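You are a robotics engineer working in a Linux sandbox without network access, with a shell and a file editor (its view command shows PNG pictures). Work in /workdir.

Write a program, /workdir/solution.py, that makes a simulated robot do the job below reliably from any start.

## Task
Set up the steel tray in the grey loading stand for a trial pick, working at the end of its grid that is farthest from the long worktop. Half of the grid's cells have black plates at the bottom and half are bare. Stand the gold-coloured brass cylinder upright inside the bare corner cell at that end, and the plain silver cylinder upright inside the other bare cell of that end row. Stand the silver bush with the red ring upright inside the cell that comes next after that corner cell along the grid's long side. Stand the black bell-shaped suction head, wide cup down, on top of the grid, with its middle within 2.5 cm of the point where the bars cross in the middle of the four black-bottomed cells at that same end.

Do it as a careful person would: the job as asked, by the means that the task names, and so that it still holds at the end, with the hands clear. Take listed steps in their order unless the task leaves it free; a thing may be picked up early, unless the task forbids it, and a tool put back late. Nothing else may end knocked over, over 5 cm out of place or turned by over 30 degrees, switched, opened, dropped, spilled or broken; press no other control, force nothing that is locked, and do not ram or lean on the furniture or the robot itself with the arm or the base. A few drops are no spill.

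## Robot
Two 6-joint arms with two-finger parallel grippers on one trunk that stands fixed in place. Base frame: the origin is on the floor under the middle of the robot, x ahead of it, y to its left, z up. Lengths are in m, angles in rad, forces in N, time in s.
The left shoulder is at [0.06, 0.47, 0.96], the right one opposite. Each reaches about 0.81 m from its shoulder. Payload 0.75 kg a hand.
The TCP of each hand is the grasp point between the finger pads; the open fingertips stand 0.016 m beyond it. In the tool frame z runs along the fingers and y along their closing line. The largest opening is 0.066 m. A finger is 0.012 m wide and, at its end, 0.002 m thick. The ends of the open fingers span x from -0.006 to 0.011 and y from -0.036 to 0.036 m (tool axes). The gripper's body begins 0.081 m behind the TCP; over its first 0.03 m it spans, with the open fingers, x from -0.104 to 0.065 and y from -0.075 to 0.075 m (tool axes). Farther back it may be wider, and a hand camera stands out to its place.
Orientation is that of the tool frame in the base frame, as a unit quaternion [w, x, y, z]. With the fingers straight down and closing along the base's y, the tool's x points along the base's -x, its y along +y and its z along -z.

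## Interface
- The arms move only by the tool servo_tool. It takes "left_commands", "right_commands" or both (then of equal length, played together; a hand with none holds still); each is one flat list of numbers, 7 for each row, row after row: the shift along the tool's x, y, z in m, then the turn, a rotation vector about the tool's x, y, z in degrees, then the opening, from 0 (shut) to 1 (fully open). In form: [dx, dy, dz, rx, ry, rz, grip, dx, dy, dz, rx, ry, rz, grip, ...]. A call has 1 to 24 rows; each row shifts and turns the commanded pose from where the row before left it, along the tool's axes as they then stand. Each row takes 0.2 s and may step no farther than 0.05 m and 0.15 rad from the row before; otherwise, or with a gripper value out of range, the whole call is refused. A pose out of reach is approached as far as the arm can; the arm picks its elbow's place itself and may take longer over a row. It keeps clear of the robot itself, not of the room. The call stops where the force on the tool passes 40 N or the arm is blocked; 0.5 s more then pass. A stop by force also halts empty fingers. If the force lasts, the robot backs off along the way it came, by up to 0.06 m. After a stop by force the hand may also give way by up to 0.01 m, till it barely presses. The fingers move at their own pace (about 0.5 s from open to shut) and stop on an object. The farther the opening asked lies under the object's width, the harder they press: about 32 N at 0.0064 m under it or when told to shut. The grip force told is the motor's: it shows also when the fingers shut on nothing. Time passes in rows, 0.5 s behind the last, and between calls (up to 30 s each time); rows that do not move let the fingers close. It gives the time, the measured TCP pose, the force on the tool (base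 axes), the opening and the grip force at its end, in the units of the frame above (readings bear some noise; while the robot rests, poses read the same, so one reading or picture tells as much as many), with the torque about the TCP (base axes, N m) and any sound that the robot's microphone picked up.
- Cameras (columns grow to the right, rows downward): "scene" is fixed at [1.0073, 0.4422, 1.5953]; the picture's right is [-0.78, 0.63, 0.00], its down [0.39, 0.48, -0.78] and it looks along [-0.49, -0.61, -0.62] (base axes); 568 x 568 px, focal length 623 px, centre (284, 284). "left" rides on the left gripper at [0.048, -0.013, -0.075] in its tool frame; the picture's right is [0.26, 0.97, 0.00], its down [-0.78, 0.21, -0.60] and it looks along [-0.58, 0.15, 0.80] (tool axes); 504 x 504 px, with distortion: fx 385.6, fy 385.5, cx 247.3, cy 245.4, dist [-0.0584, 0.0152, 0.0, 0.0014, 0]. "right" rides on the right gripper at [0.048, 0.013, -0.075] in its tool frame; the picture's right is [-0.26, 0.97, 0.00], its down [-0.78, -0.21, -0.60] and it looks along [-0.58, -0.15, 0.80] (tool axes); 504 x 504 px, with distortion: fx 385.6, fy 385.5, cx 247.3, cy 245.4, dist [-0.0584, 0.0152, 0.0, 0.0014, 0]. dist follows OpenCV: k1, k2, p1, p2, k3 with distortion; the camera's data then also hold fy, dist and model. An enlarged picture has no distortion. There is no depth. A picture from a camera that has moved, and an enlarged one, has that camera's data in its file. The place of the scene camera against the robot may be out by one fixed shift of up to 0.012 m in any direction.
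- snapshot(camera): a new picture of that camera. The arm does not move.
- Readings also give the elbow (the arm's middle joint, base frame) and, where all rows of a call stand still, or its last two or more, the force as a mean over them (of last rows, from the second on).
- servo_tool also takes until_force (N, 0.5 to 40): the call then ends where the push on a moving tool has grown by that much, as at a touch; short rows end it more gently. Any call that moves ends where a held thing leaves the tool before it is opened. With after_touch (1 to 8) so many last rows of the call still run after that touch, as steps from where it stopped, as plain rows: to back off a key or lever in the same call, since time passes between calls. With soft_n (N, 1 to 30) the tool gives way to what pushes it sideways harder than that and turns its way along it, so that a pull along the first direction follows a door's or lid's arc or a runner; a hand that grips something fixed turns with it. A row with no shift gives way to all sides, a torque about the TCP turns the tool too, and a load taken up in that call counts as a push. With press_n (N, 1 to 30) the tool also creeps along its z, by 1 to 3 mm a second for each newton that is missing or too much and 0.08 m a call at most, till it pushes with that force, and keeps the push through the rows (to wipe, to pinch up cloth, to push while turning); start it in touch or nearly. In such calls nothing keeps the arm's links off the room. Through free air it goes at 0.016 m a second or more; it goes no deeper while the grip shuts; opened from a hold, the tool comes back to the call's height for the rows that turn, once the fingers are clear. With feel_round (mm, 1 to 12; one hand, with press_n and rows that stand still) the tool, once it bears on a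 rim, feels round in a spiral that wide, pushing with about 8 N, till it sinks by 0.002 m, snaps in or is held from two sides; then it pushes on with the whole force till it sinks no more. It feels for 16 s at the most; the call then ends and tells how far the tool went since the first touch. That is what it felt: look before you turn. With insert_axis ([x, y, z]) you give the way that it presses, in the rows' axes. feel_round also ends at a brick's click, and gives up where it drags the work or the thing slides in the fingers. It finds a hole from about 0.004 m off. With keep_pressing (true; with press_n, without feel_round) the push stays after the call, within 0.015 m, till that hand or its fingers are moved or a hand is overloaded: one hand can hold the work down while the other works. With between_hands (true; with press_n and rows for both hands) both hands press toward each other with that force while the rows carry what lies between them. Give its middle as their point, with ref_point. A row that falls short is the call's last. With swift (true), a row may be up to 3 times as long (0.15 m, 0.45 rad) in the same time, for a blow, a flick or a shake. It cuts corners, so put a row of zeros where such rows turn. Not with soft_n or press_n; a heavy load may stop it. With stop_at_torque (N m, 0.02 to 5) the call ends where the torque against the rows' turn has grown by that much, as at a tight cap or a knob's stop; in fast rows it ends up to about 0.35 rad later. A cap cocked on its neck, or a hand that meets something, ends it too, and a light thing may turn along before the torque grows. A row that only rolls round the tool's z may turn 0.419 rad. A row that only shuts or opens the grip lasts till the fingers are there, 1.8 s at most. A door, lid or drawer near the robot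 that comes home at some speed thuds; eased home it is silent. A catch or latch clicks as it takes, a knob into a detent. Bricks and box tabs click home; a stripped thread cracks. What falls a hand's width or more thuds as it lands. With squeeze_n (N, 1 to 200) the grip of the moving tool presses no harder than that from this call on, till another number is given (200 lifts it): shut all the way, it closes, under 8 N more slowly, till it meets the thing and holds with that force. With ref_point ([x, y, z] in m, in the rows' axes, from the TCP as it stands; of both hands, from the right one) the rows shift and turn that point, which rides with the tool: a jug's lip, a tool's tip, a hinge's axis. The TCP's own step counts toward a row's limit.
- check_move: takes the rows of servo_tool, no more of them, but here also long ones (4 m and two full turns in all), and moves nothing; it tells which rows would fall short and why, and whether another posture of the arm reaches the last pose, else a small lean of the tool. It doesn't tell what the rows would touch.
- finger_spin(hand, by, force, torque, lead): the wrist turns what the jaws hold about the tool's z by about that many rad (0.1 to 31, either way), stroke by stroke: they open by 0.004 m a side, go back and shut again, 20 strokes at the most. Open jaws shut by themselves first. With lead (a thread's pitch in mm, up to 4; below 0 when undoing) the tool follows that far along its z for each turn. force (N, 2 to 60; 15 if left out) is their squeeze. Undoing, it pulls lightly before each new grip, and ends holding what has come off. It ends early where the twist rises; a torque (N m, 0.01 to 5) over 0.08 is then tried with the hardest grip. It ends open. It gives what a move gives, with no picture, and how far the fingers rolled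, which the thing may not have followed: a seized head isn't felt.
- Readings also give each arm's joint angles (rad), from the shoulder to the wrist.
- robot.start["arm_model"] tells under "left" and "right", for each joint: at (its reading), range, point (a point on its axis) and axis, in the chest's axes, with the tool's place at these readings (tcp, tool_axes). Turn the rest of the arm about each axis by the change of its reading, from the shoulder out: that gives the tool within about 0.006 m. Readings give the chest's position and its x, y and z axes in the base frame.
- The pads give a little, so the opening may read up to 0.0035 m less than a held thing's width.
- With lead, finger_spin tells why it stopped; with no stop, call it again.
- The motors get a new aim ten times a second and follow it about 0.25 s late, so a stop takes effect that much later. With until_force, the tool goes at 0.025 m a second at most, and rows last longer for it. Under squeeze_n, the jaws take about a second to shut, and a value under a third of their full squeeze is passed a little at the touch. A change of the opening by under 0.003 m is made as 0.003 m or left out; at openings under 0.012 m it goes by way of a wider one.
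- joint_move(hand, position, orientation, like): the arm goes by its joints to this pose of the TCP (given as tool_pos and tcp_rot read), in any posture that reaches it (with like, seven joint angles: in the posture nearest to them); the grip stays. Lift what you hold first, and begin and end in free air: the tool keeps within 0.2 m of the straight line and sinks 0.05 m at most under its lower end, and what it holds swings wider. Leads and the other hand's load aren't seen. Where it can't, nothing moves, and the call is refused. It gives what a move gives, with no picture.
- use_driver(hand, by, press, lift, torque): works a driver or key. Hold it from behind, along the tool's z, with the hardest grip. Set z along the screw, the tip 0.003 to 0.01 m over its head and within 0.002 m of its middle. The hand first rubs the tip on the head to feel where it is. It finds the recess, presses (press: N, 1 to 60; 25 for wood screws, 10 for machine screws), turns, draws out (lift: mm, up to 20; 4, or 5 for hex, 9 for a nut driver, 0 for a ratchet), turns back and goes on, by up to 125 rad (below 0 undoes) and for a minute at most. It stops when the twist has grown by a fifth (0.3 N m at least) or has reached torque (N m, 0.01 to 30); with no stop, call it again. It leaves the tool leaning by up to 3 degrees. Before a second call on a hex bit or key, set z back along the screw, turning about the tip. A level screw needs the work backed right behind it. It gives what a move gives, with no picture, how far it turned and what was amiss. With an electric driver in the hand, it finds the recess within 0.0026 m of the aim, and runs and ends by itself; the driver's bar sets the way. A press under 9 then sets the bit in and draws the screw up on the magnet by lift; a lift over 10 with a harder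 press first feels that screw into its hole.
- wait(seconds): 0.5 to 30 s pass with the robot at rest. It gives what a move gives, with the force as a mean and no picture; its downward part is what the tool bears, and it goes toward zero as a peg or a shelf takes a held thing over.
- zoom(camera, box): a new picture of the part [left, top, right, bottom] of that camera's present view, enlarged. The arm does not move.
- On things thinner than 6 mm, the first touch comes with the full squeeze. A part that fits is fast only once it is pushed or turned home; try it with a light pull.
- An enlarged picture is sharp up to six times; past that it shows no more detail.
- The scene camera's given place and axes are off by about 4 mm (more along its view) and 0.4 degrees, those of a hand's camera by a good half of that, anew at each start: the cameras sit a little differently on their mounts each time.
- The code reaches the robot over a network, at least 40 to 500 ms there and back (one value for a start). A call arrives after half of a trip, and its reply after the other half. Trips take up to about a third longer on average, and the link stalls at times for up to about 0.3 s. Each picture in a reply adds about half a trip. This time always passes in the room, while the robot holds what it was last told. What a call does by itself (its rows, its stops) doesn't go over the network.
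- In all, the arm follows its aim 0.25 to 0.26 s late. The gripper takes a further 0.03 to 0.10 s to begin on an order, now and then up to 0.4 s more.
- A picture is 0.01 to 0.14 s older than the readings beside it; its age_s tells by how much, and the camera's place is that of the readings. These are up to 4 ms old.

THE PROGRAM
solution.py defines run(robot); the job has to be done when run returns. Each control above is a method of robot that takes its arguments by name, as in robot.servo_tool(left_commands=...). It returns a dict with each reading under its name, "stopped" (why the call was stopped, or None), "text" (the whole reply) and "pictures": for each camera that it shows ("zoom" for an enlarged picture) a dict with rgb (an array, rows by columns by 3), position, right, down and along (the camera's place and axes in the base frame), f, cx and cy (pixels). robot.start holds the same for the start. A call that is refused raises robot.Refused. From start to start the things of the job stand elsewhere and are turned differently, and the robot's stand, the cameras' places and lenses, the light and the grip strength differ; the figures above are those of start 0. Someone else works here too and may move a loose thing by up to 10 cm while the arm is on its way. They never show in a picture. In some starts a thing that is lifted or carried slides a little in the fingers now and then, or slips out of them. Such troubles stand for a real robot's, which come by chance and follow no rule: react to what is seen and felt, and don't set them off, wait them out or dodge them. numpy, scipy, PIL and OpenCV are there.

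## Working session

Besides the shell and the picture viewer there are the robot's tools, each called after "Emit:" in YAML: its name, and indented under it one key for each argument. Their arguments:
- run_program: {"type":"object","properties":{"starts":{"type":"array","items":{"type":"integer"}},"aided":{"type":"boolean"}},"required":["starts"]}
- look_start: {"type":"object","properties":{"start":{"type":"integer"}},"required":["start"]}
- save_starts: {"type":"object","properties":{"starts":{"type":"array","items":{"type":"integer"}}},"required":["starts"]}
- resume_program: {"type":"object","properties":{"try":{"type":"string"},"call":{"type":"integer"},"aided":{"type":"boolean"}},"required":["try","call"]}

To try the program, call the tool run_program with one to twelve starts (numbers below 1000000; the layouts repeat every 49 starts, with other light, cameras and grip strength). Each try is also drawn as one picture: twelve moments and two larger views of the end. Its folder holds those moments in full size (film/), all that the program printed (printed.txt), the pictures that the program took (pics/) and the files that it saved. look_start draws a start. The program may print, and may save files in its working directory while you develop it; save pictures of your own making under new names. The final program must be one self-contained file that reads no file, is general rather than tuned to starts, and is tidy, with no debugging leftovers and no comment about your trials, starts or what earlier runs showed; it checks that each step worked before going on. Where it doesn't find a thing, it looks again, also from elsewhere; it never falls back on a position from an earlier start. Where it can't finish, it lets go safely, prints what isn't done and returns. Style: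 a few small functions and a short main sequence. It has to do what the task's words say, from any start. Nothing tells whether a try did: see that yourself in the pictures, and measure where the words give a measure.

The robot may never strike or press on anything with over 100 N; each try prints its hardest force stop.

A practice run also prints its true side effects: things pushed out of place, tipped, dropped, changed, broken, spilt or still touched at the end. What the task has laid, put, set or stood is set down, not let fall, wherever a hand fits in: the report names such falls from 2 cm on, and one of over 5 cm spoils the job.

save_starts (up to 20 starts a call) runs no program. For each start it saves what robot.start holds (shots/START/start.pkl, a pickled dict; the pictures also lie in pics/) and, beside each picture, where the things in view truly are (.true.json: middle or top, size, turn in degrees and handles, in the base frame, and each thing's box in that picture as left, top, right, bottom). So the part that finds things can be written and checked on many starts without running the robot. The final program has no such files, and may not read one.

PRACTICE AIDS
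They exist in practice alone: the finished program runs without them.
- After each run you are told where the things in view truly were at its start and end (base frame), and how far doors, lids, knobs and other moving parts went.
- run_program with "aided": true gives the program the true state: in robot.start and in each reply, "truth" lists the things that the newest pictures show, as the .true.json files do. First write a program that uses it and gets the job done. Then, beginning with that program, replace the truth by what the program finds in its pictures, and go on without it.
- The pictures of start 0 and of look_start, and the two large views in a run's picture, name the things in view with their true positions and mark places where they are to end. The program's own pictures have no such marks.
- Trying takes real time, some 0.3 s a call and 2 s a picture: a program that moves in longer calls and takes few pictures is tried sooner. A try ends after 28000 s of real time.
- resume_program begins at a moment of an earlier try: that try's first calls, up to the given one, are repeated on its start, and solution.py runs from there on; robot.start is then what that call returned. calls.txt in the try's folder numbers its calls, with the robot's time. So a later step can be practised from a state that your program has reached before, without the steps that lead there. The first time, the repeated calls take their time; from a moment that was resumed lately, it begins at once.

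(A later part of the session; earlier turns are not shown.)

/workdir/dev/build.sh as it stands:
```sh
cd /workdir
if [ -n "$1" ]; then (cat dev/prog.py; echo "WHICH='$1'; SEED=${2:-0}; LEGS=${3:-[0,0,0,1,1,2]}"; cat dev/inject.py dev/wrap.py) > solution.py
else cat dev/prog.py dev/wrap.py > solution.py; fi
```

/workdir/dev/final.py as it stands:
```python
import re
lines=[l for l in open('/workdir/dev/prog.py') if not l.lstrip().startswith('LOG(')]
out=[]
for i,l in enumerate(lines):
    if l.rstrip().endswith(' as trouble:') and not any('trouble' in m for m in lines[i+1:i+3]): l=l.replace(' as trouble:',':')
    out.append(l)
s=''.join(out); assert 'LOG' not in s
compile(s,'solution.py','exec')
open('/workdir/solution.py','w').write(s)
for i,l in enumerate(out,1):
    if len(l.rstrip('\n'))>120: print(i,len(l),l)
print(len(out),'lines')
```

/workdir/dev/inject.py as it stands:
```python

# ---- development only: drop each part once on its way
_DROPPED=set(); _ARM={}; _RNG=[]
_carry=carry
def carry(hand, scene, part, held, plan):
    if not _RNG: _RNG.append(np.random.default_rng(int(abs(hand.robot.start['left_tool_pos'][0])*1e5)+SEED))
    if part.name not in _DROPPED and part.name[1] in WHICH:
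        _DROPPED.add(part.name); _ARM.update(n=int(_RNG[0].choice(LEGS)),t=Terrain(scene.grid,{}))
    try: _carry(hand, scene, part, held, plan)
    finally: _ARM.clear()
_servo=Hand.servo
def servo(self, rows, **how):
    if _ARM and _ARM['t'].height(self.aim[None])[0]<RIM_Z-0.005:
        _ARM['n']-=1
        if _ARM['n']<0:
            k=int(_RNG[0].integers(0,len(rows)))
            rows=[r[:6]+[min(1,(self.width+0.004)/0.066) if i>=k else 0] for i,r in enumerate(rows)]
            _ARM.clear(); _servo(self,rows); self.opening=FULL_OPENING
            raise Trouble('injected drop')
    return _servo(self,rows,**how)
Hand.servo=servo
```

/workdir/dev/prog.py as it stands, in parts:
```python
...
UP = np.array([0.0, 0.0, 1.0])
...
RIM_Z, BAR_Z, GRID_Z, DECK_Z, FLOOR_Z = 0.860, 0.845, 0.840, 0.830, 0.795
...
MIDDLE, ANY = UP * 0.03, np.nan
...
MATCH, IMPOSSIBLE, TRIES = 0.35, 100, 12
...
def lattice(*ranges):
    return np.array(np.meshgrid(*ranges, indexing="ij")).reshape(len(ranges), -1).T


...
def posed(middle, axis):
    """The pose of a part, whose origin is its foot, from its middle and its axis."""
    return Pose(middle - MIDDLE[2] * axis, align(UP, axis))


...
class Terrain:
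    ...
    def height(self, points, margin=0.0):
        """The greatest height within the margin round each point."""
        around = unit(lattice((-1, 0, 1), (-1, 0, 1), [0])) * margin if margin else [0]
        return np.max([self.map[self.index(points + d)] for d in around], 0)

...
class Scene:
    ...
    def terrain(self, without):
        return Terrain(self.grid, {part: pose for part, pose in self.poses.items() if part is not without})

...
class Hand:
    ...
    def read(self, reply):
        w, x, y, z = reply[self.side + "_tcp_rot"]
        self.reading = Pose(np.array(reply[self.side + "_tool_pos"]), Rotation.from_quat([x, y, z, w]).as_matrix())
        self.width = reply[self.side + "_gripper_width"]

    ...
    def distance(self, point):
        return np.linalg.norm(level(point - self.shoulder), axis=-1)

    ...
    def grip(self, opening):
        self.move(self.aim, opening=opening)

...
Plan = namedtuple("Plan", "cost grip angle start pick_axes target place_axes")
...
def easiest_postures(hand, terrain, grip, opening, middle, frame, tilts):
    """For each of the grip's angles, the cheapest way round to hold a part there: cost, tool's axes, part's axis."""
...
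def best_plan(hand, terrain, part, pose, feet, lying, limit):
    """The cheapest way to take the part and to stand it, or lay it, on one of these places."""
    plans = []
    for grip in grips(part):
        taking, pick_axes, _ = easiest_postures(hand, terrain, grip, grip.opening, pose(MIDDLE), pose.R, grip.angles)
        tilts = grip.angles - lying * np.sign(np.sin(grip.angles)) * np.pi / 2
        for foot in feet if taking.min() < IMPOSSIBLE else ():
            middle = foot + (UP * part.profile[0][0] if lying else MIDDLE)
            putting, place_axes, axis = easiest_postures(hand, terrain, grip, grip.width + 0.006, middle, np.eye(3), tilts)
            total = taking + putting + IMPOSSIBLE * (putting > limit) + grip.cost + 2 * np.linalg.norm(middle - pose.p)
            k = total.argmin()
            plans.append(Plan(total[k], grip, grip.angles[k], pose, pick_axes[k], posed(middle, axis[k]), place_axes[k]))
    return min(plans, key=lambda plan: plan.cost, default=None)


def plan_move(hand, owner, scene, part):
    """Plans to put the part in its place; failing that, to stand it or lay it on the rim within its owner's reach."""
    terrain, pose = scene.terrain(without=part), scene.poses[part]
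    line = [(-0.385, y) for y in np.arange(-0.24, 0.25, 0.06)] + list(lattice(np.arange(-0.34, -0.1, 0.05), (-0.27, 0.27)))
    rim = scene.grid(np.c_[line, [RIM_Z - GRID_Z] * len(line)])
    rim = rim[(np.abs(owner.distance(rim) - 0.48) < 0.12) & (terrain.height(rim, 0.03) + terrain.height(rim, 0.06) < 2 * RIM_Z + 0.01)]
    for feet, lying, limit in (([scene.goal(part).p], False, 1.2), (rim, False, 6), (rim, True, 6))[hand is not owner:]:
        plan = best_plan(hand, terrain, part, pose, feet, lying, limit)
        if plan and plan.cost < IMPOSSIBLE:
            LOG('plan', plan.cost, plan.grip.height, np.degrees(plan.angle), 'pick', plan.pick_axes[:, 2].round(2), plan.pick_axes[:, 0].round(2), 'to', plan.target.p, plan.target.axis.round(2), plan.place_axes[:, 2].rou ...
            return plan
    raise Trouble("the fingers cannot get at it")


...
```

```bash
cd /workdir && python - <<'E'
s=open('dev/prog.py').read()
def rep(a,b):
    global s
    assert s.count(a)==1,a
    s=s.replace(a,b)
rep('''        for foot in feet if taking.min() < IMPOSSIBLE else ():
            middle = foot + (UP * part.profile[0][0] if lying else MIDDLE)
            putting, place_axes, axis = easiest_postures(hand, terrain, grip, grip.width + 0.006, middle, np.eye(3), tilts)
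''','''        for foot in feet if taking.min() < IMPOSSIBLE else ():
            middle, opening = foot + (UP * part.profile[0][0] if lying else MIDDLE), grip.width + 0.006
            putting, place_axes, axis = easiest_postures(hand, terrain, grip, opening, middle, np.eye(3), tilts)
''')
rep('''            plans.append(Plan(total[k], grip, grip.angles[k], pose, pick_axes[k], posed(middle, axis[k]), place_axes[k]))
''','''            target = posed(middle, axis[k])
            plans.append(Plan(total[k], grip, grip.angles[k], pose, pick_axes[k], target, place_axes[k]))
''')
rep('''    line = [(-0.385, y) for y in np.arange(-0.24, 0.25, 0.06)] + list(lattice(np.arange(-0.34, -0.1, 0.05), (-0.27, 0.27)))
    rim = scene.grid(np.c_[line, [RIM_Z - GRID_Z] * len(line)])
    rim = rim[(np.abs(owner.distance(rim) - 0.48) < 0.12) & (terrain.height(rim, 0.03) + terrain.height(rim, 0.06) < 2 * RIM_Z + 0.01)]
''','''    rim = scene.grid(np.vstack([lattice([-0.385], np.arange(-0.24, 0.25, 0.06), [RIM_Z - GRID_Z]),
                                lattice(np.arange(-0.34, -0.1, 0.05), (-0.27, 0.27), [RIM_Z - GRID_Z])]))
    free = np.maximum(terrain.height(rim, 0.03), terrain.height(rim, 0.06)) < RIM_Z + 0.01
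    rim = rim[free & (np.abs(owner.distance(rim) - 0.48) < 0.12)]
''')
open('dev/prog.py','w').write(s)
E
(cd dev; python p1.py 0 | tail -3); python dev/final.py; cp solution.py dev/final_1.py; grep -n "start" solution.py | grep "#\|\"\"\"" 
```

```text
44 |  r0.38 g22 c0.5 y0 > y1 |  r0.64 g32 c1.0 y3 > y-2 |  r0.48 g32 c0.8 y-1 > y-4 |  r0.55 g32 c0.8 y4 > y-1 2.0
46 |  r0.36 g22 c0.6 y1 > y1 |  r0.64 g32 c0.9 y2 > y-2 |  r0.38 g32 c0.9 y0 > y-4 |  r0.44 g32 c0.8 y0 > y-1 2.3
48 |  r0.39 g22 c0.5 y2 > y1 |  r0.63 g29 c0.8 y1 > y-2 |  r0.48 g32 c0.8 y-1 > y-4 |  r0.46 g32 c0.8 y-3 > y-1 2.0
1036 lines
758:# fingers and the part's downward direction that it allows. A plan takes a part from `start` to `target` in one grip.
960:    """Carries the part to its target and sets it down; after a hitch it starts anew, if the part is still held."""
```

Emit:
run_program:
  starts: [100,101,102,103,104,105,106,107,108,109,110,111]

```text
start 100: the program ran to its end; ended at 277 s after 220 calls; force stops 0; side effects: none; picture: runs/026_start100/film.png
truly, at the start (base frame, m): red-ringed short bush middle [0.445, -0.296, 0.889], turned 58.0 degrees; second outer open grid cell top [0.599, -0.098, 0.795], turned 90.0 degrees; aluminium blank middle [0.583, -0.301, 0.89], turned 106.0 degrees; brass blank middle [0.35, -0.233, 0.89], turned 175.0 degrees; suction head middle [0.535, 0.265, 0.89], turned 37.0 degrees; steel cell grid middle [0.698, -0.002, 0.817], turned 90.0 degrees; vent button middle [0.535, 0.265, 0.922], slid to -0.0 (shut 0.0, open 0.003); black nest plate middle [0.599, 0.063, 0.8], turned 90.0 degrees
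truly, at the end (base frame, m): red-ringed short bush middle [0.6, -0.097, 0.824], turned 81.0 degrees; second outer open grid cell top [0.599, -0.098, 0.795], turned 90.0 degrees; aluminium blank middle [0.534, -0.031, 0.825], turned 127.0 degrees; brass blank middle [0.534, -0.097, 0.825], turned 175.0 degrees; suction head middle [0.571, 0.061, 0.87], turned 17.0 degrees; steel cell grid middle [0.698, -0.001, 0.817], turned 90.0 degrees
truly, parts that move: vent button slides from 0 (shut) to 3 (open) mm: -0 at the start, -0 to -0 on the way, -0 at the end; sliding carrier plate slides from 0 (shut) to 240 (open) mm: 0 at the start, 0 to 0 on the way, 0 at the end

start 101: the program ran to its end; ended at 386 s after 246 calls; force stops 0; side effects: none; picture: runs/026_start101/film.png
truly, at the start (base frame, m): red-ringed short bush middle [0.5, -0.239, 0.889], turned -87.0 degrees; second outer open grid cell top [0.649, -0.098, 0.795], turned 90.0 degrees; aluminium blank middle [0.573, -0.281, 0.89], turned -129.0 degrees; first inner open grid cell top [0.582, -0.033, 0.795], turned 90.0 degrees; brass blank middle [0.433, -0.262, 0.89], turned 25.0 degrees; first outer open grid cell top [0.582, -0.098, 0.795], turned 90.0 degrees; suction head middle [0.519, 0.257, 0.89], turned 4.0 degrees; steel cell grid middle [0.748, -0.002, 0.817], turned 90.0 degrees; vent button middle [0.519, 0.257, 0.922], slid to -0.0 (shut 0.0, open 0.003)
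truly, at the end (base frame, m): red-ringed short bush middle [0.65, -0.097, 0.824], turned -73.0 degrees; second outer open grid cell top [0.649, -0.098, 0.795], turned 90.0 degrees; aluminium blank middle [0.585, -0.032, 0.825], turned -97.0 degrees; first inner open grid cell top [0.582, -0.033, 0.795], turned 90.0 degrees; brass blank middle [0.584, -0.098, 0.825], turned 30.0 degrees; first outer open grid cell top [0.582, -0.098, 0.795], turned 90.0 degrees; suction head middle [0.617, 0.063, 0.87], turned 37.0 degrees; steel cell grid middle [0.748, -0.002, 0.817], turned 90.0 degrees
truly, parts that move: vent button slides from 0 (shut) to 3 (open) mm: -0 at the start, -0 to -0 on the way, -0 at the end; sliding carrier plate slides from 0 (shut) to 240 (open) mm: 0 at the start, 0 to 0 on the way, 0 at the end

start 102: the program ran to its end; ended at 276 s after 215 calls; force stops 0; side effects: none; picture: runs/026_start102/film.png
truly, at the start (base frame, m): red-ringed short bush middle [0.438, -0.261, 0.889], turned -7.0 degrees; second outer open grid cell top [0.599, -0.098, 0.795], turned 90.0 degrees; aluminium blank middle [0.539, -0.271, 0.89], turned 23.0 degrees; brass blank middle [0.314, -0.271, 0.89], turned 134.0 degrees; suction head middle [0.597, 0.273, 0.89], turned 74.0 degrees; steel cell grid middle [0.698, -0.002, 0.817], turned 90.0 degrees; vent button middle [0.597, 0.273, 0.922], slid to -0.0 (shut 0.0, open 0.003); black nest plate middle [0.599, 0.063, 0.8], turned 90.0 degrees
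truly, at the end (base frame, m): red-ringed short bush middle [0.6, -0.097, 0.824], turned -6.0 degrees; second outer open grid cell top [0.599, -0.098, 0.795], turned 90.0 degrees; aluminium blank middle [0.534, -0.031, 0.825], turned 49.0 degrees; brass blank middle [0.531, -0.096, 0.825], turned 138.0 degrees; suction head middle [0.57, 0.06, 0.87], turned 53.0 degrees; steel cell grid middle [0.698, -0.002, 0.817], turned 90.0 degrees
truly, parts that move: vent button slides from 0 (shut) to 3 (open) mm: -0 at the start, -0 to -0 on the way, -0 at the end; sliding carrier plate slides from 0 (shut) to 240 (open) mm: 0 at the start, 0 to 0 on the way, 0 at the end

start 103: the program ran to its end; ended at 652 s after 372 calls; force stops 0; side effects: none; picture: runs/026_start103/film.png
truly, at the start (base frame, m): red-ringed short bush middle [0.498, -0.204, 0.889], turned 114.0 degrees; second outer open grid cell top [0.599, -0.048, 0.795], turned 90.0 degrees; aluminium blank middle [0.672, -0.218, 0.89], turned -152.0 degrees; first inner open grid cell top [0.532, 0.017, 0.795], turned 90.0 degrees; brass blank middle [0.412, -0.212, 0.89], turned 7.0 degrees; first outer open grid cell top [0.532, -0.048, 0.795], turned 90.0 degrees; suction head middle [0.558, 0.336, 0.89], turned -120.0 degrees; steel cell grid middle [0.698, 0.048, 0.817], turned 90.0 degrees; vent button middle [0.558, 0.336, 0.922], slid to -0.0 (shut 0.0, open 0.003); black nest plate middle [0.599, 0.113, 0.8], turned 90.0 degrees
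truly, at the end (base frame, m): red-ringed short bush middle [0.598, -0.047, 0.824], turned 36.0 degrees; second outer open grid cell top [0.599, -0.048, 0.795], turned 90.0 degrees; aluminium blank middle [0.672, -0.218, 0.89], turned -152.0 degrees; first inner open grid cell top [0.532, 0.017, 0.795], turned 90.0 degrees; brass blank middle [0.533, -0.045, 0.825], turned 10.0 degrees; first outer open grid cell top [0.532, -0.048, 0.795], turned 90.0 degrees; suction head middle [0.567, 0.114, 0.87], turned -143.0 degrees; steel cell grid middle [0.698, 0.048, 0.817], turned 90.0 degrees
truly, parts that move: vent button slides from 0 (shut) to 3 (open) mm: -0 at the start, -0 to -0 on the way, -0 at the end; sliding carrier plate slides from 0 (shut) to 240 (open) mm: 0 at the start, 0 to 0.1 on the way, 0.1 at the end
Not done: the silver cylinder is not in its place

start 104: the program ran to its end; ended at 379 s after 252 calls; force stops 0; side effects: bush was dropped, not set down; red-ringed short bush was let fall 11 cm into its place; picture: runs/026_start104/film.png
truly, at the start (base frame, m): red-ringed short bush middle [0.612, -0.244, 0.889], turned -103.0 degrees; second outer open grid cell top [0.599, -0.048, 0.795], turned 90.0 degrees; aluminium blank middle [0.555, -0.189, 0.89], turned 93.0 degrees; first inner open grid cell top [0.532, 0.017, 0.795], turned 90.0 degrees; brass blank middle [0.336, -0.102, 0.89], turned 38.0 degrees; first outer open grid cell top [0.532, -0.048, 0.795], turned 90.0 degrees; suction head middle [0.423, 0.318, 0.89], turned 65.0 degrees; steel cell grid middle [0.698, 0.048, 0.817], turned 90.0 degrees; vent button middle [0.423, 0.318, 0.922], slid to -0.0 (shut 0.0, open 0.003); black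 nest plate middle [0.599, 0.113, 0.8], turned 90.0 degrees
truly, at the end (base frame, m): red-ringed short bush middle [0.601, -0.045, 0.824], turned -76.0 degrees; second outer open grid cell top [0.599, -0.048, 0.795], turned 90.0 degrees; aluminium blank middle [0.533, 0.02, 0.825], turned 113.0 degrees; first inner open grid cell top [0.532, 0.017, 0.795], turned 90.0 degrees; brass blank middle [0.534, -0.047, 0.825], turned 28.0 degrees; first outer open grid cell top [0.532, -0.048, 0.795], turned 90.0 degrees; suction head middle [0.566, 0.112, 0.87], turned 55.0 degrees; steel cell grid middle [0.697, 0.047, 0.817], turned 90.0 degrees
truly, parts that move: vent button slides from 0 (shut) to 3 (open) mm: -0 at the start, -0 to -0 on the way, -0 at the end; sliding carrier plate slides from 0 (shut) to 240 (open) mm: 0 at the start, 0 to 0.1 on the way, 0.1 at the end

start 105: the program ran to its end; ended at 314 s after 232 calls; force stops 0; side effects: none; picture: runs/026_start105/film.png
truly, at the start (base frame, m): red-ringed short bush middle [0.528, -0.253, 0.889], turned -177.0 degrees; second outer open grid cell top [0.649, -0.098, 0.795], turned 90.0 degrees; aluminium blank middle [0.65, -0.246, 0.89], turned -36.0 degrees; first inner open grid cell top [0.582, -0.033, 0.795], turned 90.0 degrees; brass blank middle [0.416, -0.247, 0.89], turned -73.0 degrees; first outer open grid cell top [0.582, -0.098, 0.795], turned 90.0 degrees; suction head middle [0.579, 0.264, 0.89], turned -103.0 degrees; steel cell grid middle [0.748, -0.002, 0.817], turned 90.0 degrees; vent button middle [0.579, 0.264, 0.922], slid to -0.0 (shut 0.0, open 0.003)
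truly, at the end (base frame, m): red-ringed short bush middle [0.653, -0.098, 0.824], turned -156.0 degrees; second outer open grid cell top [0.649, -0.098, 0.795], turned 90.0 degrees; aluminium blank middle [0.585, -0.033, 0.825], turned -36.0 degrees; first inner open grid cell top [0.582, -0.033, 0.795], turned 90.0 degrees; brass blank middle [0.586, -0.099, 0.825], turned -72.0 degrees; first outer open grid cell top [0.582, -0.098, 0.795], turned 90.0 degrees; suction head middle [0.616, 0.063, 0.87], turned -123.0 degrees; steel cell grid middle [0.747, -0.003, 0.817], turned 90.0 degrees
truly, parts that move: vent button slides from 0 (shut) to 3 (open) mm: -0 at the start, -0 to -0 on the way, -0 at the end; sliding carrier plate slides from 0 (shut) to 240 (open) mm: 0 at the start, 0 to 0 on the way, 0 at the end

start 106: the program ran to its end; ended at 249 s after 188 calls; force stops 0; side effects: none; picture: runs/026_start106/film.png
truly, at the start (base frame, m): red-ringed short bush middle [0.506, -0.277, 0.889], turned -166.0 degrees; second outer open grid cell top [0.649, -0.098, 0.795], turned 90.0 degrees; aluminium blank middle [0.592, -0.279, 0.89], turned 145.0 degrees; first inner open grid cell top [0.582, -0.033, 0.795], turned 90.0 degrees; brass blank middle [0.366, -0.221, 0.89], turned -16.0 degrees; first outer open grid cell top [0.582, -0.098, 0.795], turned 90.0 degrees; suction head middle [0.551, 0.279, 0.89], turned 166.0 degrees; steel cell grid middle [0.748, -0.001, 0.817], turned 90.0 degrees; vent button middle [0.551, 0.279, 0.922], slid to -0.0 (shut 0.0, open 0.003)
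truly, at the end (base frame, m): red-ringed short bush middle [0.65, -0.096, 0.824], turned -146.0 degrees; second outer open grid cell top [0.649, -0.098, 0.795], turned 90.0 degrees; aluminium blank middle [0.584, -0.031, 0.825], turned 165.0 degrees; brass blank middle [0.579, -0.097, 0.825], turned -17.0 degrees; first outer open grid cell top [0.582, -0.098, 0.795], turned 90.0 degrees; suction head middle [0.618, 0.064, 0.87], turned 146.0 degrees; steel cell grid middle [0.748, -0.001, 0.817], turned 90.0 degrees
truly, parts that move: vent button slides from 0 (shut) to 3 (open) mm: -0 at the start, -0 to -0 on the way, -0 at the end; sliding carrier plate slides from 0 (shut) to 240 (open) mm: 0 at the start, 0 to 0 on the way, 0 at the end

start 107: the program ran to its end; ended at 289 s after 200 calls; force stops 0; side effects: none; picture: runs/026_start107/film.png
truly, at the start (base frame, m): red-ringed short bush middle [0.498, -0.243, 0.889], turned 151.0 degrees; second outer open grid cell top [0.649, -0.098, 0.795], turned 90.0 degrees; aluminium blank middle [0.662, -0.299, 0.89], turned -143.0 degrees; first inner open grid cell top [0.582, -0.033, 0.795], turned 90.0 degrees; brass blank middle [0.433, -0.295, 0.89], turned -117.0 degrees; first outer open grid cell top [0.582, -0.098, 0.795], turned 90.0 degrees; suction head middle [0.562, 0.258, 0.89], turned -148.0 degrees; steel cell grid middle [0.748, -0.001, 0.817], turned 90.0 degrees; vent button middle [0.562, 0.258, 0.922], slid to -0.0 (shut 0.0, open 0.003)
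truly, at the end (base frame, m): red-ringed short bush middle [0.652, -0.098, 0.824], turned 143.0 degrees; second outer open grid cell top [0.649, -0.098, 0.795], turned 90.0 degrees; aluminium blank middle [0.585, -0.033, 0.825], turned -132.0 degrees; first inner open grid cell top [0.582, -0.033, 0.795], turned 90.0 degrees; brass blank middle [0.584, -0.099, 0.825], turned -115.0 degrees; first outer open grid cell top [0.582, -0.098, 0.795], turned 90.0 degrees; suction head middle [0.617, 0.064, 0.87], turned -169.0 degrees; steel cell grid middle [0.748, -0.002, 0.817], turned 90.0 degrees
truly, parts that move: vent button slides from 0 (shut) to 3 (open) mm: -0 at the start, -0 to -0 on the way, -0 at the end; sliding carrier plate slides from 0 (shut) to 240 (open) mm: 0 at the start, 0 to 0 on the way, 0 at the end

start 108: the program ran to its end; ended at 238 s after 185 calls; force stops 0; side effects: none; picture: runs/026_start108/film.png
truly, at the start (base frame, m): red-ringed short bush middle [0.482, -0.276, 0.889], turned -43.0 degrees; aluminium blank middle [0.658, -0.293, 0.89], turned -1.0 degrees; brass blank middle [0.304, -0.28, 0.89], turned -105.0 degrees; suction head middle [0.468, 0.256, 0.89], turned 160.0 degrees; steel cell grid middle [0.698, -0.002, 0.817], turned 90.0 degrees; vent button middle [0.468, 0.256, 0.922], slid to -0.0 (shut 0.0, open 0.003); black nest plate middle [0.599, 0.063, 0.8], turned 90.0 degrees
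truly, at the end (base frame, m): red-ringed short bush middle [0.602, -0.096, 0.824], turned -33.0 degrees; second outer open grid cell top [0.599, -0.098, 0.795], turned 90.0 degrees; aluminium blank middle [0.534, -0.032, 0.825], turned 15.0 degrees; brass blank middle [0.533, -0.097, 0.825], turned -105.0 degrees; suction head middle [0.566, 0.062, 0.87], turned 151.0 degrees; steel cell grid middle [0.698, -0.002, 0.817], turned 90.0 degrees
truly, parts that move: vent button slides from 0 (shut) to 3 (open) mm: -0 at the start, -0 to -0 on the way, -0 at the end; sliding carrier plate slides from 0 (shut) to 240 (open) mm: 0 at the start, 0 to 0 on the way, 0 at the end

start 109: the program ran to its end; ended at 233 s after 188 calls; force stops 0; side effects: none; picture: runs/026_start109/film.png
truly, at the start (base frame, m): red-ringed short bush middle [0.418, -0.277, 0.889], turned 88.0 degrees; second outer open grid cell top [0.599, -0.098, 0.795], turned 90.0 degrees; aluminium blank middle [0.508, -0.297, 0.89], turned -150.0 degrees; first inner open grid cell top [0.532, -0.033, 0.795], turned 90.0 degrees; brass blank middle [0.343, -0.162, 0.89], turned 62.0 degrees; first outer open grid cell top [0.532, -0.098, 0.795], turned 90.0 degrees; suction head middle [0.47, 0.286, 0.89], turned -110.0 degrees; steel cell grid middle [0.698, -0.002, 0.817], turned 90.0 degrees; vent button middle [0.47, 0.286, 0.922], slid to -0.0 (shut 0.0, open 0.003); black nest plate middle [0.599, 0.063, 0.8], turned 90.0 degrees
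truly, at the end (base frame, m): red-ringed short bush middle [0.602, -0.096, 0.824], turned 90.0 degrees; second outer open grid cell top [0.599, -0.098, 0.795], turned 90.0 degrees; aluminium blank middle [0.534, -0.033, 0.825], turned -129.0 degrees; brass blank middle [0.533, -0.097, 0.825], turned 52.0 degrees; first outer open grid cell top [0.532, -0.098, 0.795], turned 90.0 degrees; suction head middle [0.569, 0.062, 0.87], turned -130.0 degrees; steel cell grid middle [0.698, -0.002, 0.817], turned 90.0 degrees
truly, parts that move: vent button slides from 0 (shut) to 3 (open) mm: -0 at the start, -0 to -0 on the way, -0 at the end; sliding carrier plate slides from 0 (shut) to 240 (open) mm: 0 at the start, 0 to 0 on the way, 0 at the end

start 110: the program ran to its end; ended at 229 s after 191 calls; force stops 0; side effects: none; picture: runs/026_start110/film.png
truly, at the start (base frame, m): red-ringed short bush middle [0.486, -0.249, 0.889], turned 91.0 degrees; second outer open grid cell top [0.599, -0.098, 0.795], turned 90.0 degrees; aluminium blank middle [0.658, -0.262, 0.89], turned 102.0 degrees; first inner open grid cell top [0.532, -0.033, 0.795], turned 90.0 degrees; brass blank middle [0.39, -0.284, 0.89], turned 57.0 degrees; first outer open grid cell top [0.532, -0.098, 0.795], turned 90.0 degrees; suction head middle [0.479, 0.284, 0.89], turned -166.0 degrees; steel cell grid middle [0.698, -0.001, 0.817], turned 90.0 degrees; vent button middle [0.479, 0.284, 0.922], slid to -0.0 (shut 0.0, open 0.003); black nest plate middle [0.599, 0.064, 0.8], turned 90.0 degrees
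truly, at the end (base frame, m): red-ringed short bush middle [0.601, -0.099, 0.824], turned 102.0 degrees; second outer open grid cell top [0.599, -0.098, 0.795], turned 90.0 degrees; aluminium blank middle [0.537, -0.033, 0.825], turned 121.0 degrees; brass blank middle [0.532, -0.098, 0.825], turned 68.0 degrees; suction head middle [0.567, 0.06, 0.87], turned -176.0 degrees; steel cell grid middle [0.697, -0.002, 0.817], turned 90.0 degrees
truly, parts that move: vent button slides from 0 (shut) to 3 (open) mm: -0 at the start, -0 to -0 on the way, -0 at the end; sliding carrier plate slides from 0 (shut) to 240 (open) mm: 0 at the start, 0 to 0 on the way, 0 at the end

start 111: the program ran to its end; ended at 259 s after 206 calls; force stops 0; side effects: none; picture: runs/026_start111/film.png
truly, at the start (base frame, m): red-ringed short bush middle [0.503, -0.273, 0.889], turned 20.0 degrees; second outer open grid cell top [0.599, -0.098, 0.795], turned 90.0 degrees; aluminium blank middle [0.642, -0.282, 0.89], turned -95.0 degrees; brass blank middle [0.345, -0.273, 0.89], turned 54.0 degrees; first outer open grid cell top [0.532, -0.098, 0.795], turned 90.0 degrees; suction head middle [0.419, 0.274, 0.89], turned 111.0 degrees; steel cell grid middle [0.698, -0.001, 0.817], turned 90.0 degrees; vent button middle [0.419, 0.274, 0.922], slid to -0.0 (shut 0.0, open 0.003); black nest plate middle [0.599, 0.064, 0.8], turned 90.0 degrees
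truly, at the end (base frame, m): red-ringed short bush middle [0.599, -0.099, 0.824], turned 30.0 degrees; second outer open grid cell top [0.599, -0.098, 0.795], turned 90.0 degrees; aluminium blank middle [0.533, -0.032, 0.825], turned -84.0 degrees; brass blank middle [0.532, -0.098, 0.825], turned 65.0 degrees; suction head middle [0.569, 0.06, 0.87], turned 99.0 degrees; steel cell grid middle [0.697, -0.003, 0.817], turned 90.0 degrees
truly, parts that move: vent button slides from 0 (shut) to 3 (open) mm: -0 at the start, -0 to -0 on the way, -0 at the end; sliding carrier plate slides from 0 (shut) to 240 (open) mm: 0 at the start, 0 to 0 on the way, 0 at the end
```

View /workdir/runs/026_start103/film.png

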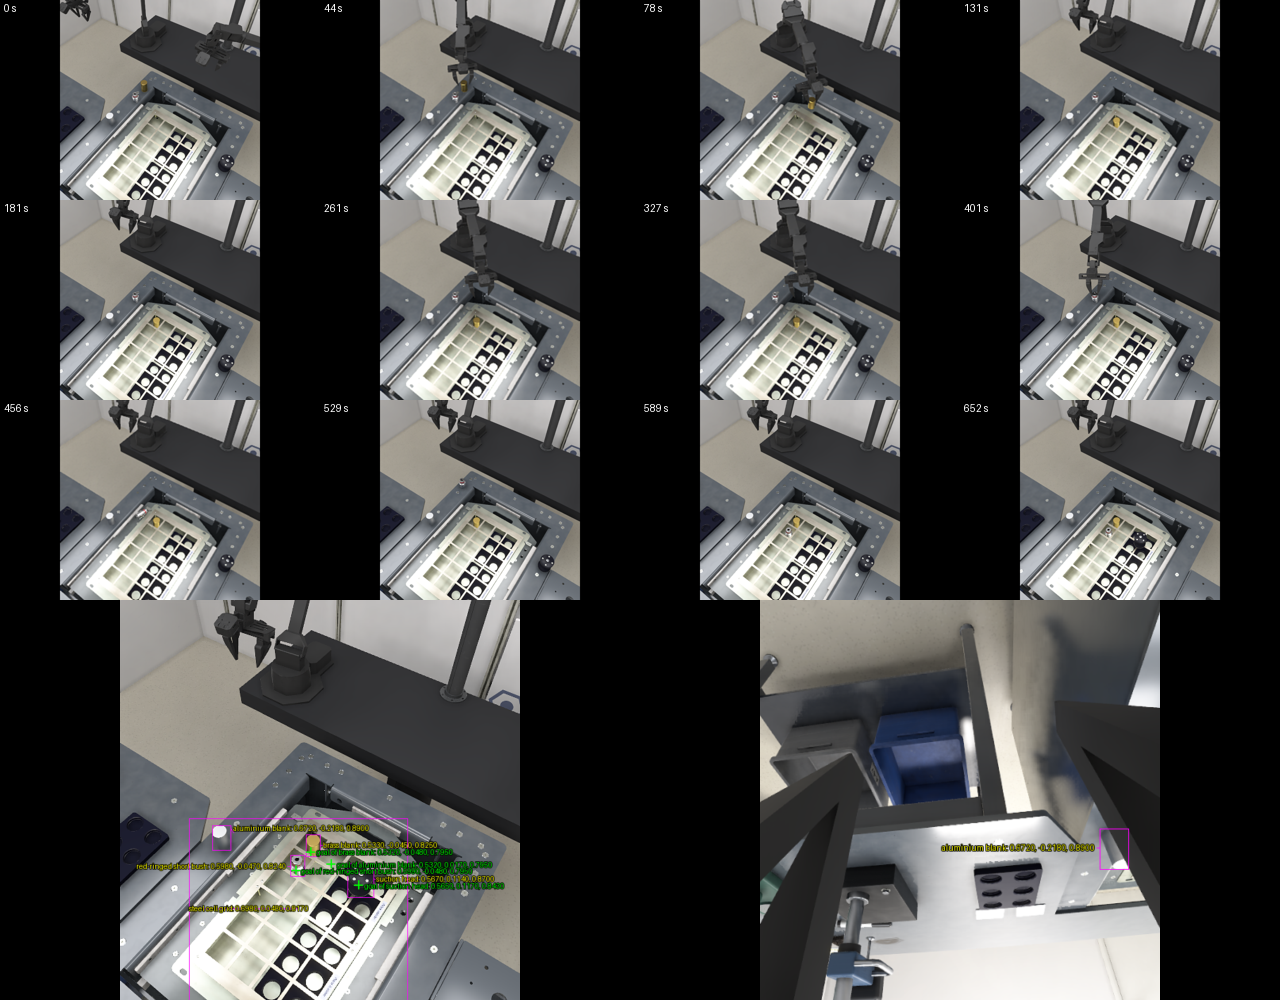

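```bash
cd /workdir; ls runs/026_start103; sed -n 50,130p runs/026_start103/calls.txt | cut -c1-150; ls runs/026_start103/pics | wc -l
```

```text
calls.txt
film
film.png
pics
printed.txt
solution.py
50 81.0 s snapshot
51 83.5 s servo_tool
52 84.7 s servo_tool
53 86.2 s servo_tool
54 87.8 s servo_tool
55 88.8 s servo_tool
56 89.8 s servo_tool
57 90.7 s servo_tool
58 91.7 s servo_tool
59 93.2 s servo_tool
60 94.9 s servo_tool
61 96.2 s servo_tool
62 98.0 s servo_tool
63 99.2 s servo_tool
64 100.2 s servo_tool
65 103.4 s servo_tool
66 103.7 s snapshot
67 104.4 s zoom
68 105.5 s zoom
69 107.6 s zoom
70 109.0 s zoom
71 110.1 s zoom
72 111.3 s zoom
73 112.7 s zoom
74 118.7 s zoom
75 124.2 s zoom
76 130.6 s zoom
77 136.9 s zoom
78 138.3 s zoom
79 143.0 s servo_tool
80 144.0 s servo_tool
81 144.3 s snapshot
82 152.9 s servo_tool
83 154.3 s servo_tool
84 155.3 s servo_tool
85 158.3 s servo_tool
86 158.6 s snapshot
87 159.2 s zoom
88 160.6 s zoom
89 161.6 s zoom
90 163.0 s zoom
91 168.0 s servo_tool
92 169.0 s servo_tool
93 169.3 s snapshot
94 176.4 s servo_tool
95 177.6 s servo_tool
96 180.6 s servo_tool
97 180.8 s snapshot
98 181.5 s zoom
99 182.8 s zoom
100 183.9 s zoom
101 185.3 s zoom
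102 190.2 s servo_tool
103 191.2 s servo_tool
104 191.5 s snapshot
105 197.7 s servo_tool
106 198.9 s servo_tool
107 201.9 s servo_tool
108 202.1 s snapshot
109 202.8 s zoom
110 204.2 s zoom
111 205.2 s zoom
112 206.4 s zoom
113 211.1 s servo_tool
114 212.1 s servo_tool
115 212.4 s snapshot
116 219.1 s servo_tool
117 220.2 s servo_tool
118 223.3 s servo_tool
119 223.6 s snapshot
120 224.2 s zoom
121 225.6 s zoom
122 226.7 s zoom
123 228.1 s zoom
124 232.7 s servo_tool
125 233.6 s servo_tool
126 233.9 s snapshot
127 240.4 s servo_tool
128 241.5 s servo_tool
129 244.5 s servo_tool
130 244.8 s snapshot
334
```

```bash
cd /workdir && sh dev/build.sh; ls runs/026_start103/pics | head -60 | tr '\n' ' '; ls dev; cat dev/p1.py | head -30
```

```text
000_left.json 000_left.png 000_right.json 000_right.png 000_scene.json 000_scene.png 003_scene.json 003_scene.png 004_zoom.json 004_zoom.png 005_scene.json 005_scene.png 006_scene.json 006_scene.png 007_zoom.json 007_zoom.png 008_zoom.json 008_zoom.png 009_zoom.json 009_zoom.png 011_zoom.json 011_zoom.png 012_zoom.json 012_zoom.png 013_zoom.json 013_zoom.png 015_zoom.json 015_zoom.png 019_right.json 019_right.png 023_right.json 023_right.png 025_right.json 025_right.png 030_right.json 030_right.png 031_scene.json 031_scene.png 032_zoom.json 032_zoom.png 033_zoom.json 033_zoom.png 034_zoom.json 034_zoom.png 035_zoom.json 035_zoom.png 037_zoom.json 037_zoom.png 038_zoom.json 038_zoom.png 039_zoom.json 039_zoom.png 044_right.json 044_right.png 060_right.json 060_right.png 080_scene.json 080_scene.png 081_zoom.json 081_zoom.png aided1.py
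build.sh
buildr.sh
c1.py
c2.py
c3.py
common.py
d1.py
d2.py
d3.py
d4.py
d5.py
d6.py
d7.py
drop.py
ev.sh
final.py
final_1.py
inject.py
lg.sh
p1.py
p2.py
p3.py
p4.py
prog.py
prog_v1.py
prog_v2.py
prog_v3.py
prog_v4.py
r1.py
resume.py
s1.py
s2.py
summ.py
t1.py
t10.py
t11.py
t2.py
t3.py
t4.py
t5.py
t6.py
t7.py
t8.py
t9.py
vis.py
wrap.py
x1.py
x2.py
from common import *
import prog, time, sys
from prog import *
prog.LOG=lambda *a:None
TN=['brass blank','aluminium blank','red-ringed short bush','suction head']
class R: pass
def setup(i):
    s=load(i); T=truth(i); r=R(); r.start=s
    hands={k:Hand(r,k) for k in('left','right')}
    sc=Scene.__new__(Scene); sc.grid=upright(np.array(T['steel cell grid']['centre'])+[0.0005,0.002,0.023])
    sc.poses={p:upright(np.array(T[n]['centre'])*[1,1,0]+UP*RIM_Z) for p,n in zip(PARTS,TN)}
    return hands,sc
def desc(h,R,p):
    z=R[:,2]; o=h.outward(p); return 't%d y%d'%(np.degrees(np.arccos(-z[2])),np.degrees(np.arctan2(np.cross(o,z)[2],o@z)))
if __name__=='__main__':
  for i in range(int(sys.argv[1]),49,2):
    hands,sc=setup(i); out='%2d'%i; t0=time.time()
    for p in PARTS:
        h=hands[p.side]
        try:
            pl=plan_move(h,h,sc,p)
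            out+=' | %s r%.2f g%d c%.1f %s > %s'%('' if np.linalg.norm(pl.target.p-sc.goal(p).p)<.01 else 'RIM',h.distance(pl.start.p),np.degrees(pl.angle),pl.cost,desc(h,pl.pick_axes,pl.start.p).split()[1],desc(h,pl.place_axes,pl.target.p).split()[1])+('' if pl.grip.cost==0 else ' tight')
        except Trouble as e: out+=' | NONE'
        sc.poses[p]=sc.goal(p)
    print(out,round(time.time()-t0,1))
```

Emit:
run_program:
  starts: [103,104]
  aided: true

```text
start 103: the program ran to its end; ended at 626 s after 342 calls; force stops 0; side effects: none; picture: runs/027_start103/film.png
truly, at the start (base frame, m): red-ringed short bush middle [0.498, -0.204, 0.889], turned 114.0 degrees; second outer open grid cell top [0.599, -0.048, 0.795], turned 90.0 degrees; aluminium blank middle [0.672, -0.218, 0.89], turned -152.0 degrees; first inner open grid cell top [0.532, 0.017, 0.795], turned 90.0 degrees; brass blank middle [0.412, -0.212, 0.89], turned 7.0 degrees; first outer open grid cell top [0.532, -0.048, 0.795], turned 90.0 degrees; suction head middle [0.558, 0.336, 0.89], turned -120.0 degrees; steel cell grid middle [0.698, 0.048, 0.817], turned 90.0 degrees; vent button middle [0.558, 0.336, 0.922], slid to -0.0 (shut 0.0, open 0.003); black nest plate middle [0.599, 0.113, 0.8], turned 90.0 degrees
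truly, at the end (base frame, m): red-ringed short bush middle [0.599, -0.046, 0.824], turned 129.0 degrees; second outer open grid cell top [0.599, -0.048, 0.795], turned 90.0 degrees; aluminium blank middle [0.672, -0.218, 0.89], turned -152.0 degrees; first inner open grid cell top [0.532, 0.017, 0.795], turned 90.0 degrees; brass blank middle [0.531, -0.046, 0.825], turned 11.0 degrees; first outer open grid cell top [0.532, -0.048, 0.795], turned 90.0 degrees; suction head middle [0.567, 0.114, 0.87], turned -141.0 degrees; steel cell grid middle [0.698, 0.048, 0.817], turned 90.0 degrees
truly, parts that move: vent button slides from 0 (shut) to 3 (open) mm: -0 at the start, -0 to -0 on the way, -0 at the end; sliding carrier plate slides from 0 (shut) to 240 (open) mm: 0 at the start, 0 to 0 on the way, 0 at the end
Not done: the silver cylinder is not in its place

start 104: the program ran to its end; ended at 295 s after 197 calls; force stops 0; side effects: bush was dropped, not set down; red-ringed short bush was let fall 12 cm into its place; picture: runs/027_start104/film.png
truly, at the start (base frame, m): red-ringed short bush middle [0.612, -0.244, 0.889], turned -103.0 degrees; second outer open grid cell top [0.599, -0.048, 0.795], turned 90.0 degrees; aluminium blank middle [0.555, -0.189, 0.89], turned 93.0 degrees; first inner open grid cell top [0.532, 0.017, 0.795], turned 90.0 degrees; brass blank middle [0.336, -0.102, 0.89], turned 38.0 degrees; first outer open grid cell top [0.532, -0.048, 0.795], turned 90.0 degrees; suction head middle [0.423, 0.318, 0.89], turned 65.0 degrees; steel cell grid middle [0.698, 0.048, 0.817], turned 90.0 degrees; vent button middle [0.423, 0.318, 0.922], slid to -0.0 (shut 0.0, open 0.003); black nest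 plate middle [0.599, 0.113, 0.8], turned 90.0 degrees
truly, at the end (base frame, m): red-ringed short bush middle [0.612, -0.033, 0.824], turned -79.0 degrees; second outer open grid cell top [0.599, -0.048, 0.795], turned 90.0 degrees; aluminium blank middle [0.534, 0.023, 0.825], turned 113.0 degrees; brass blank middle [0.533, -0.044, 0.825], turned 28.0 degrees; first outer open grid cell top [0.532, -0.048, 0.795], turned 90.0 degrees; suction head middle [0.565, 0.115, 0.87], turned 55.0 degrees; steel cell grid middle [0.697, 0.049, 0.817], turned 90.0 degrees
truly, parts that move: vent button slides from 0 (shut) to 3 (open) mm: -0 at the start, -0 to -0 on the way, -0 at the end; sliding carrier plate slides from 0 (shut) to 240 (open) mm: 0 at the start, 0 to 0.1 on the way, 0.1 at the end
```

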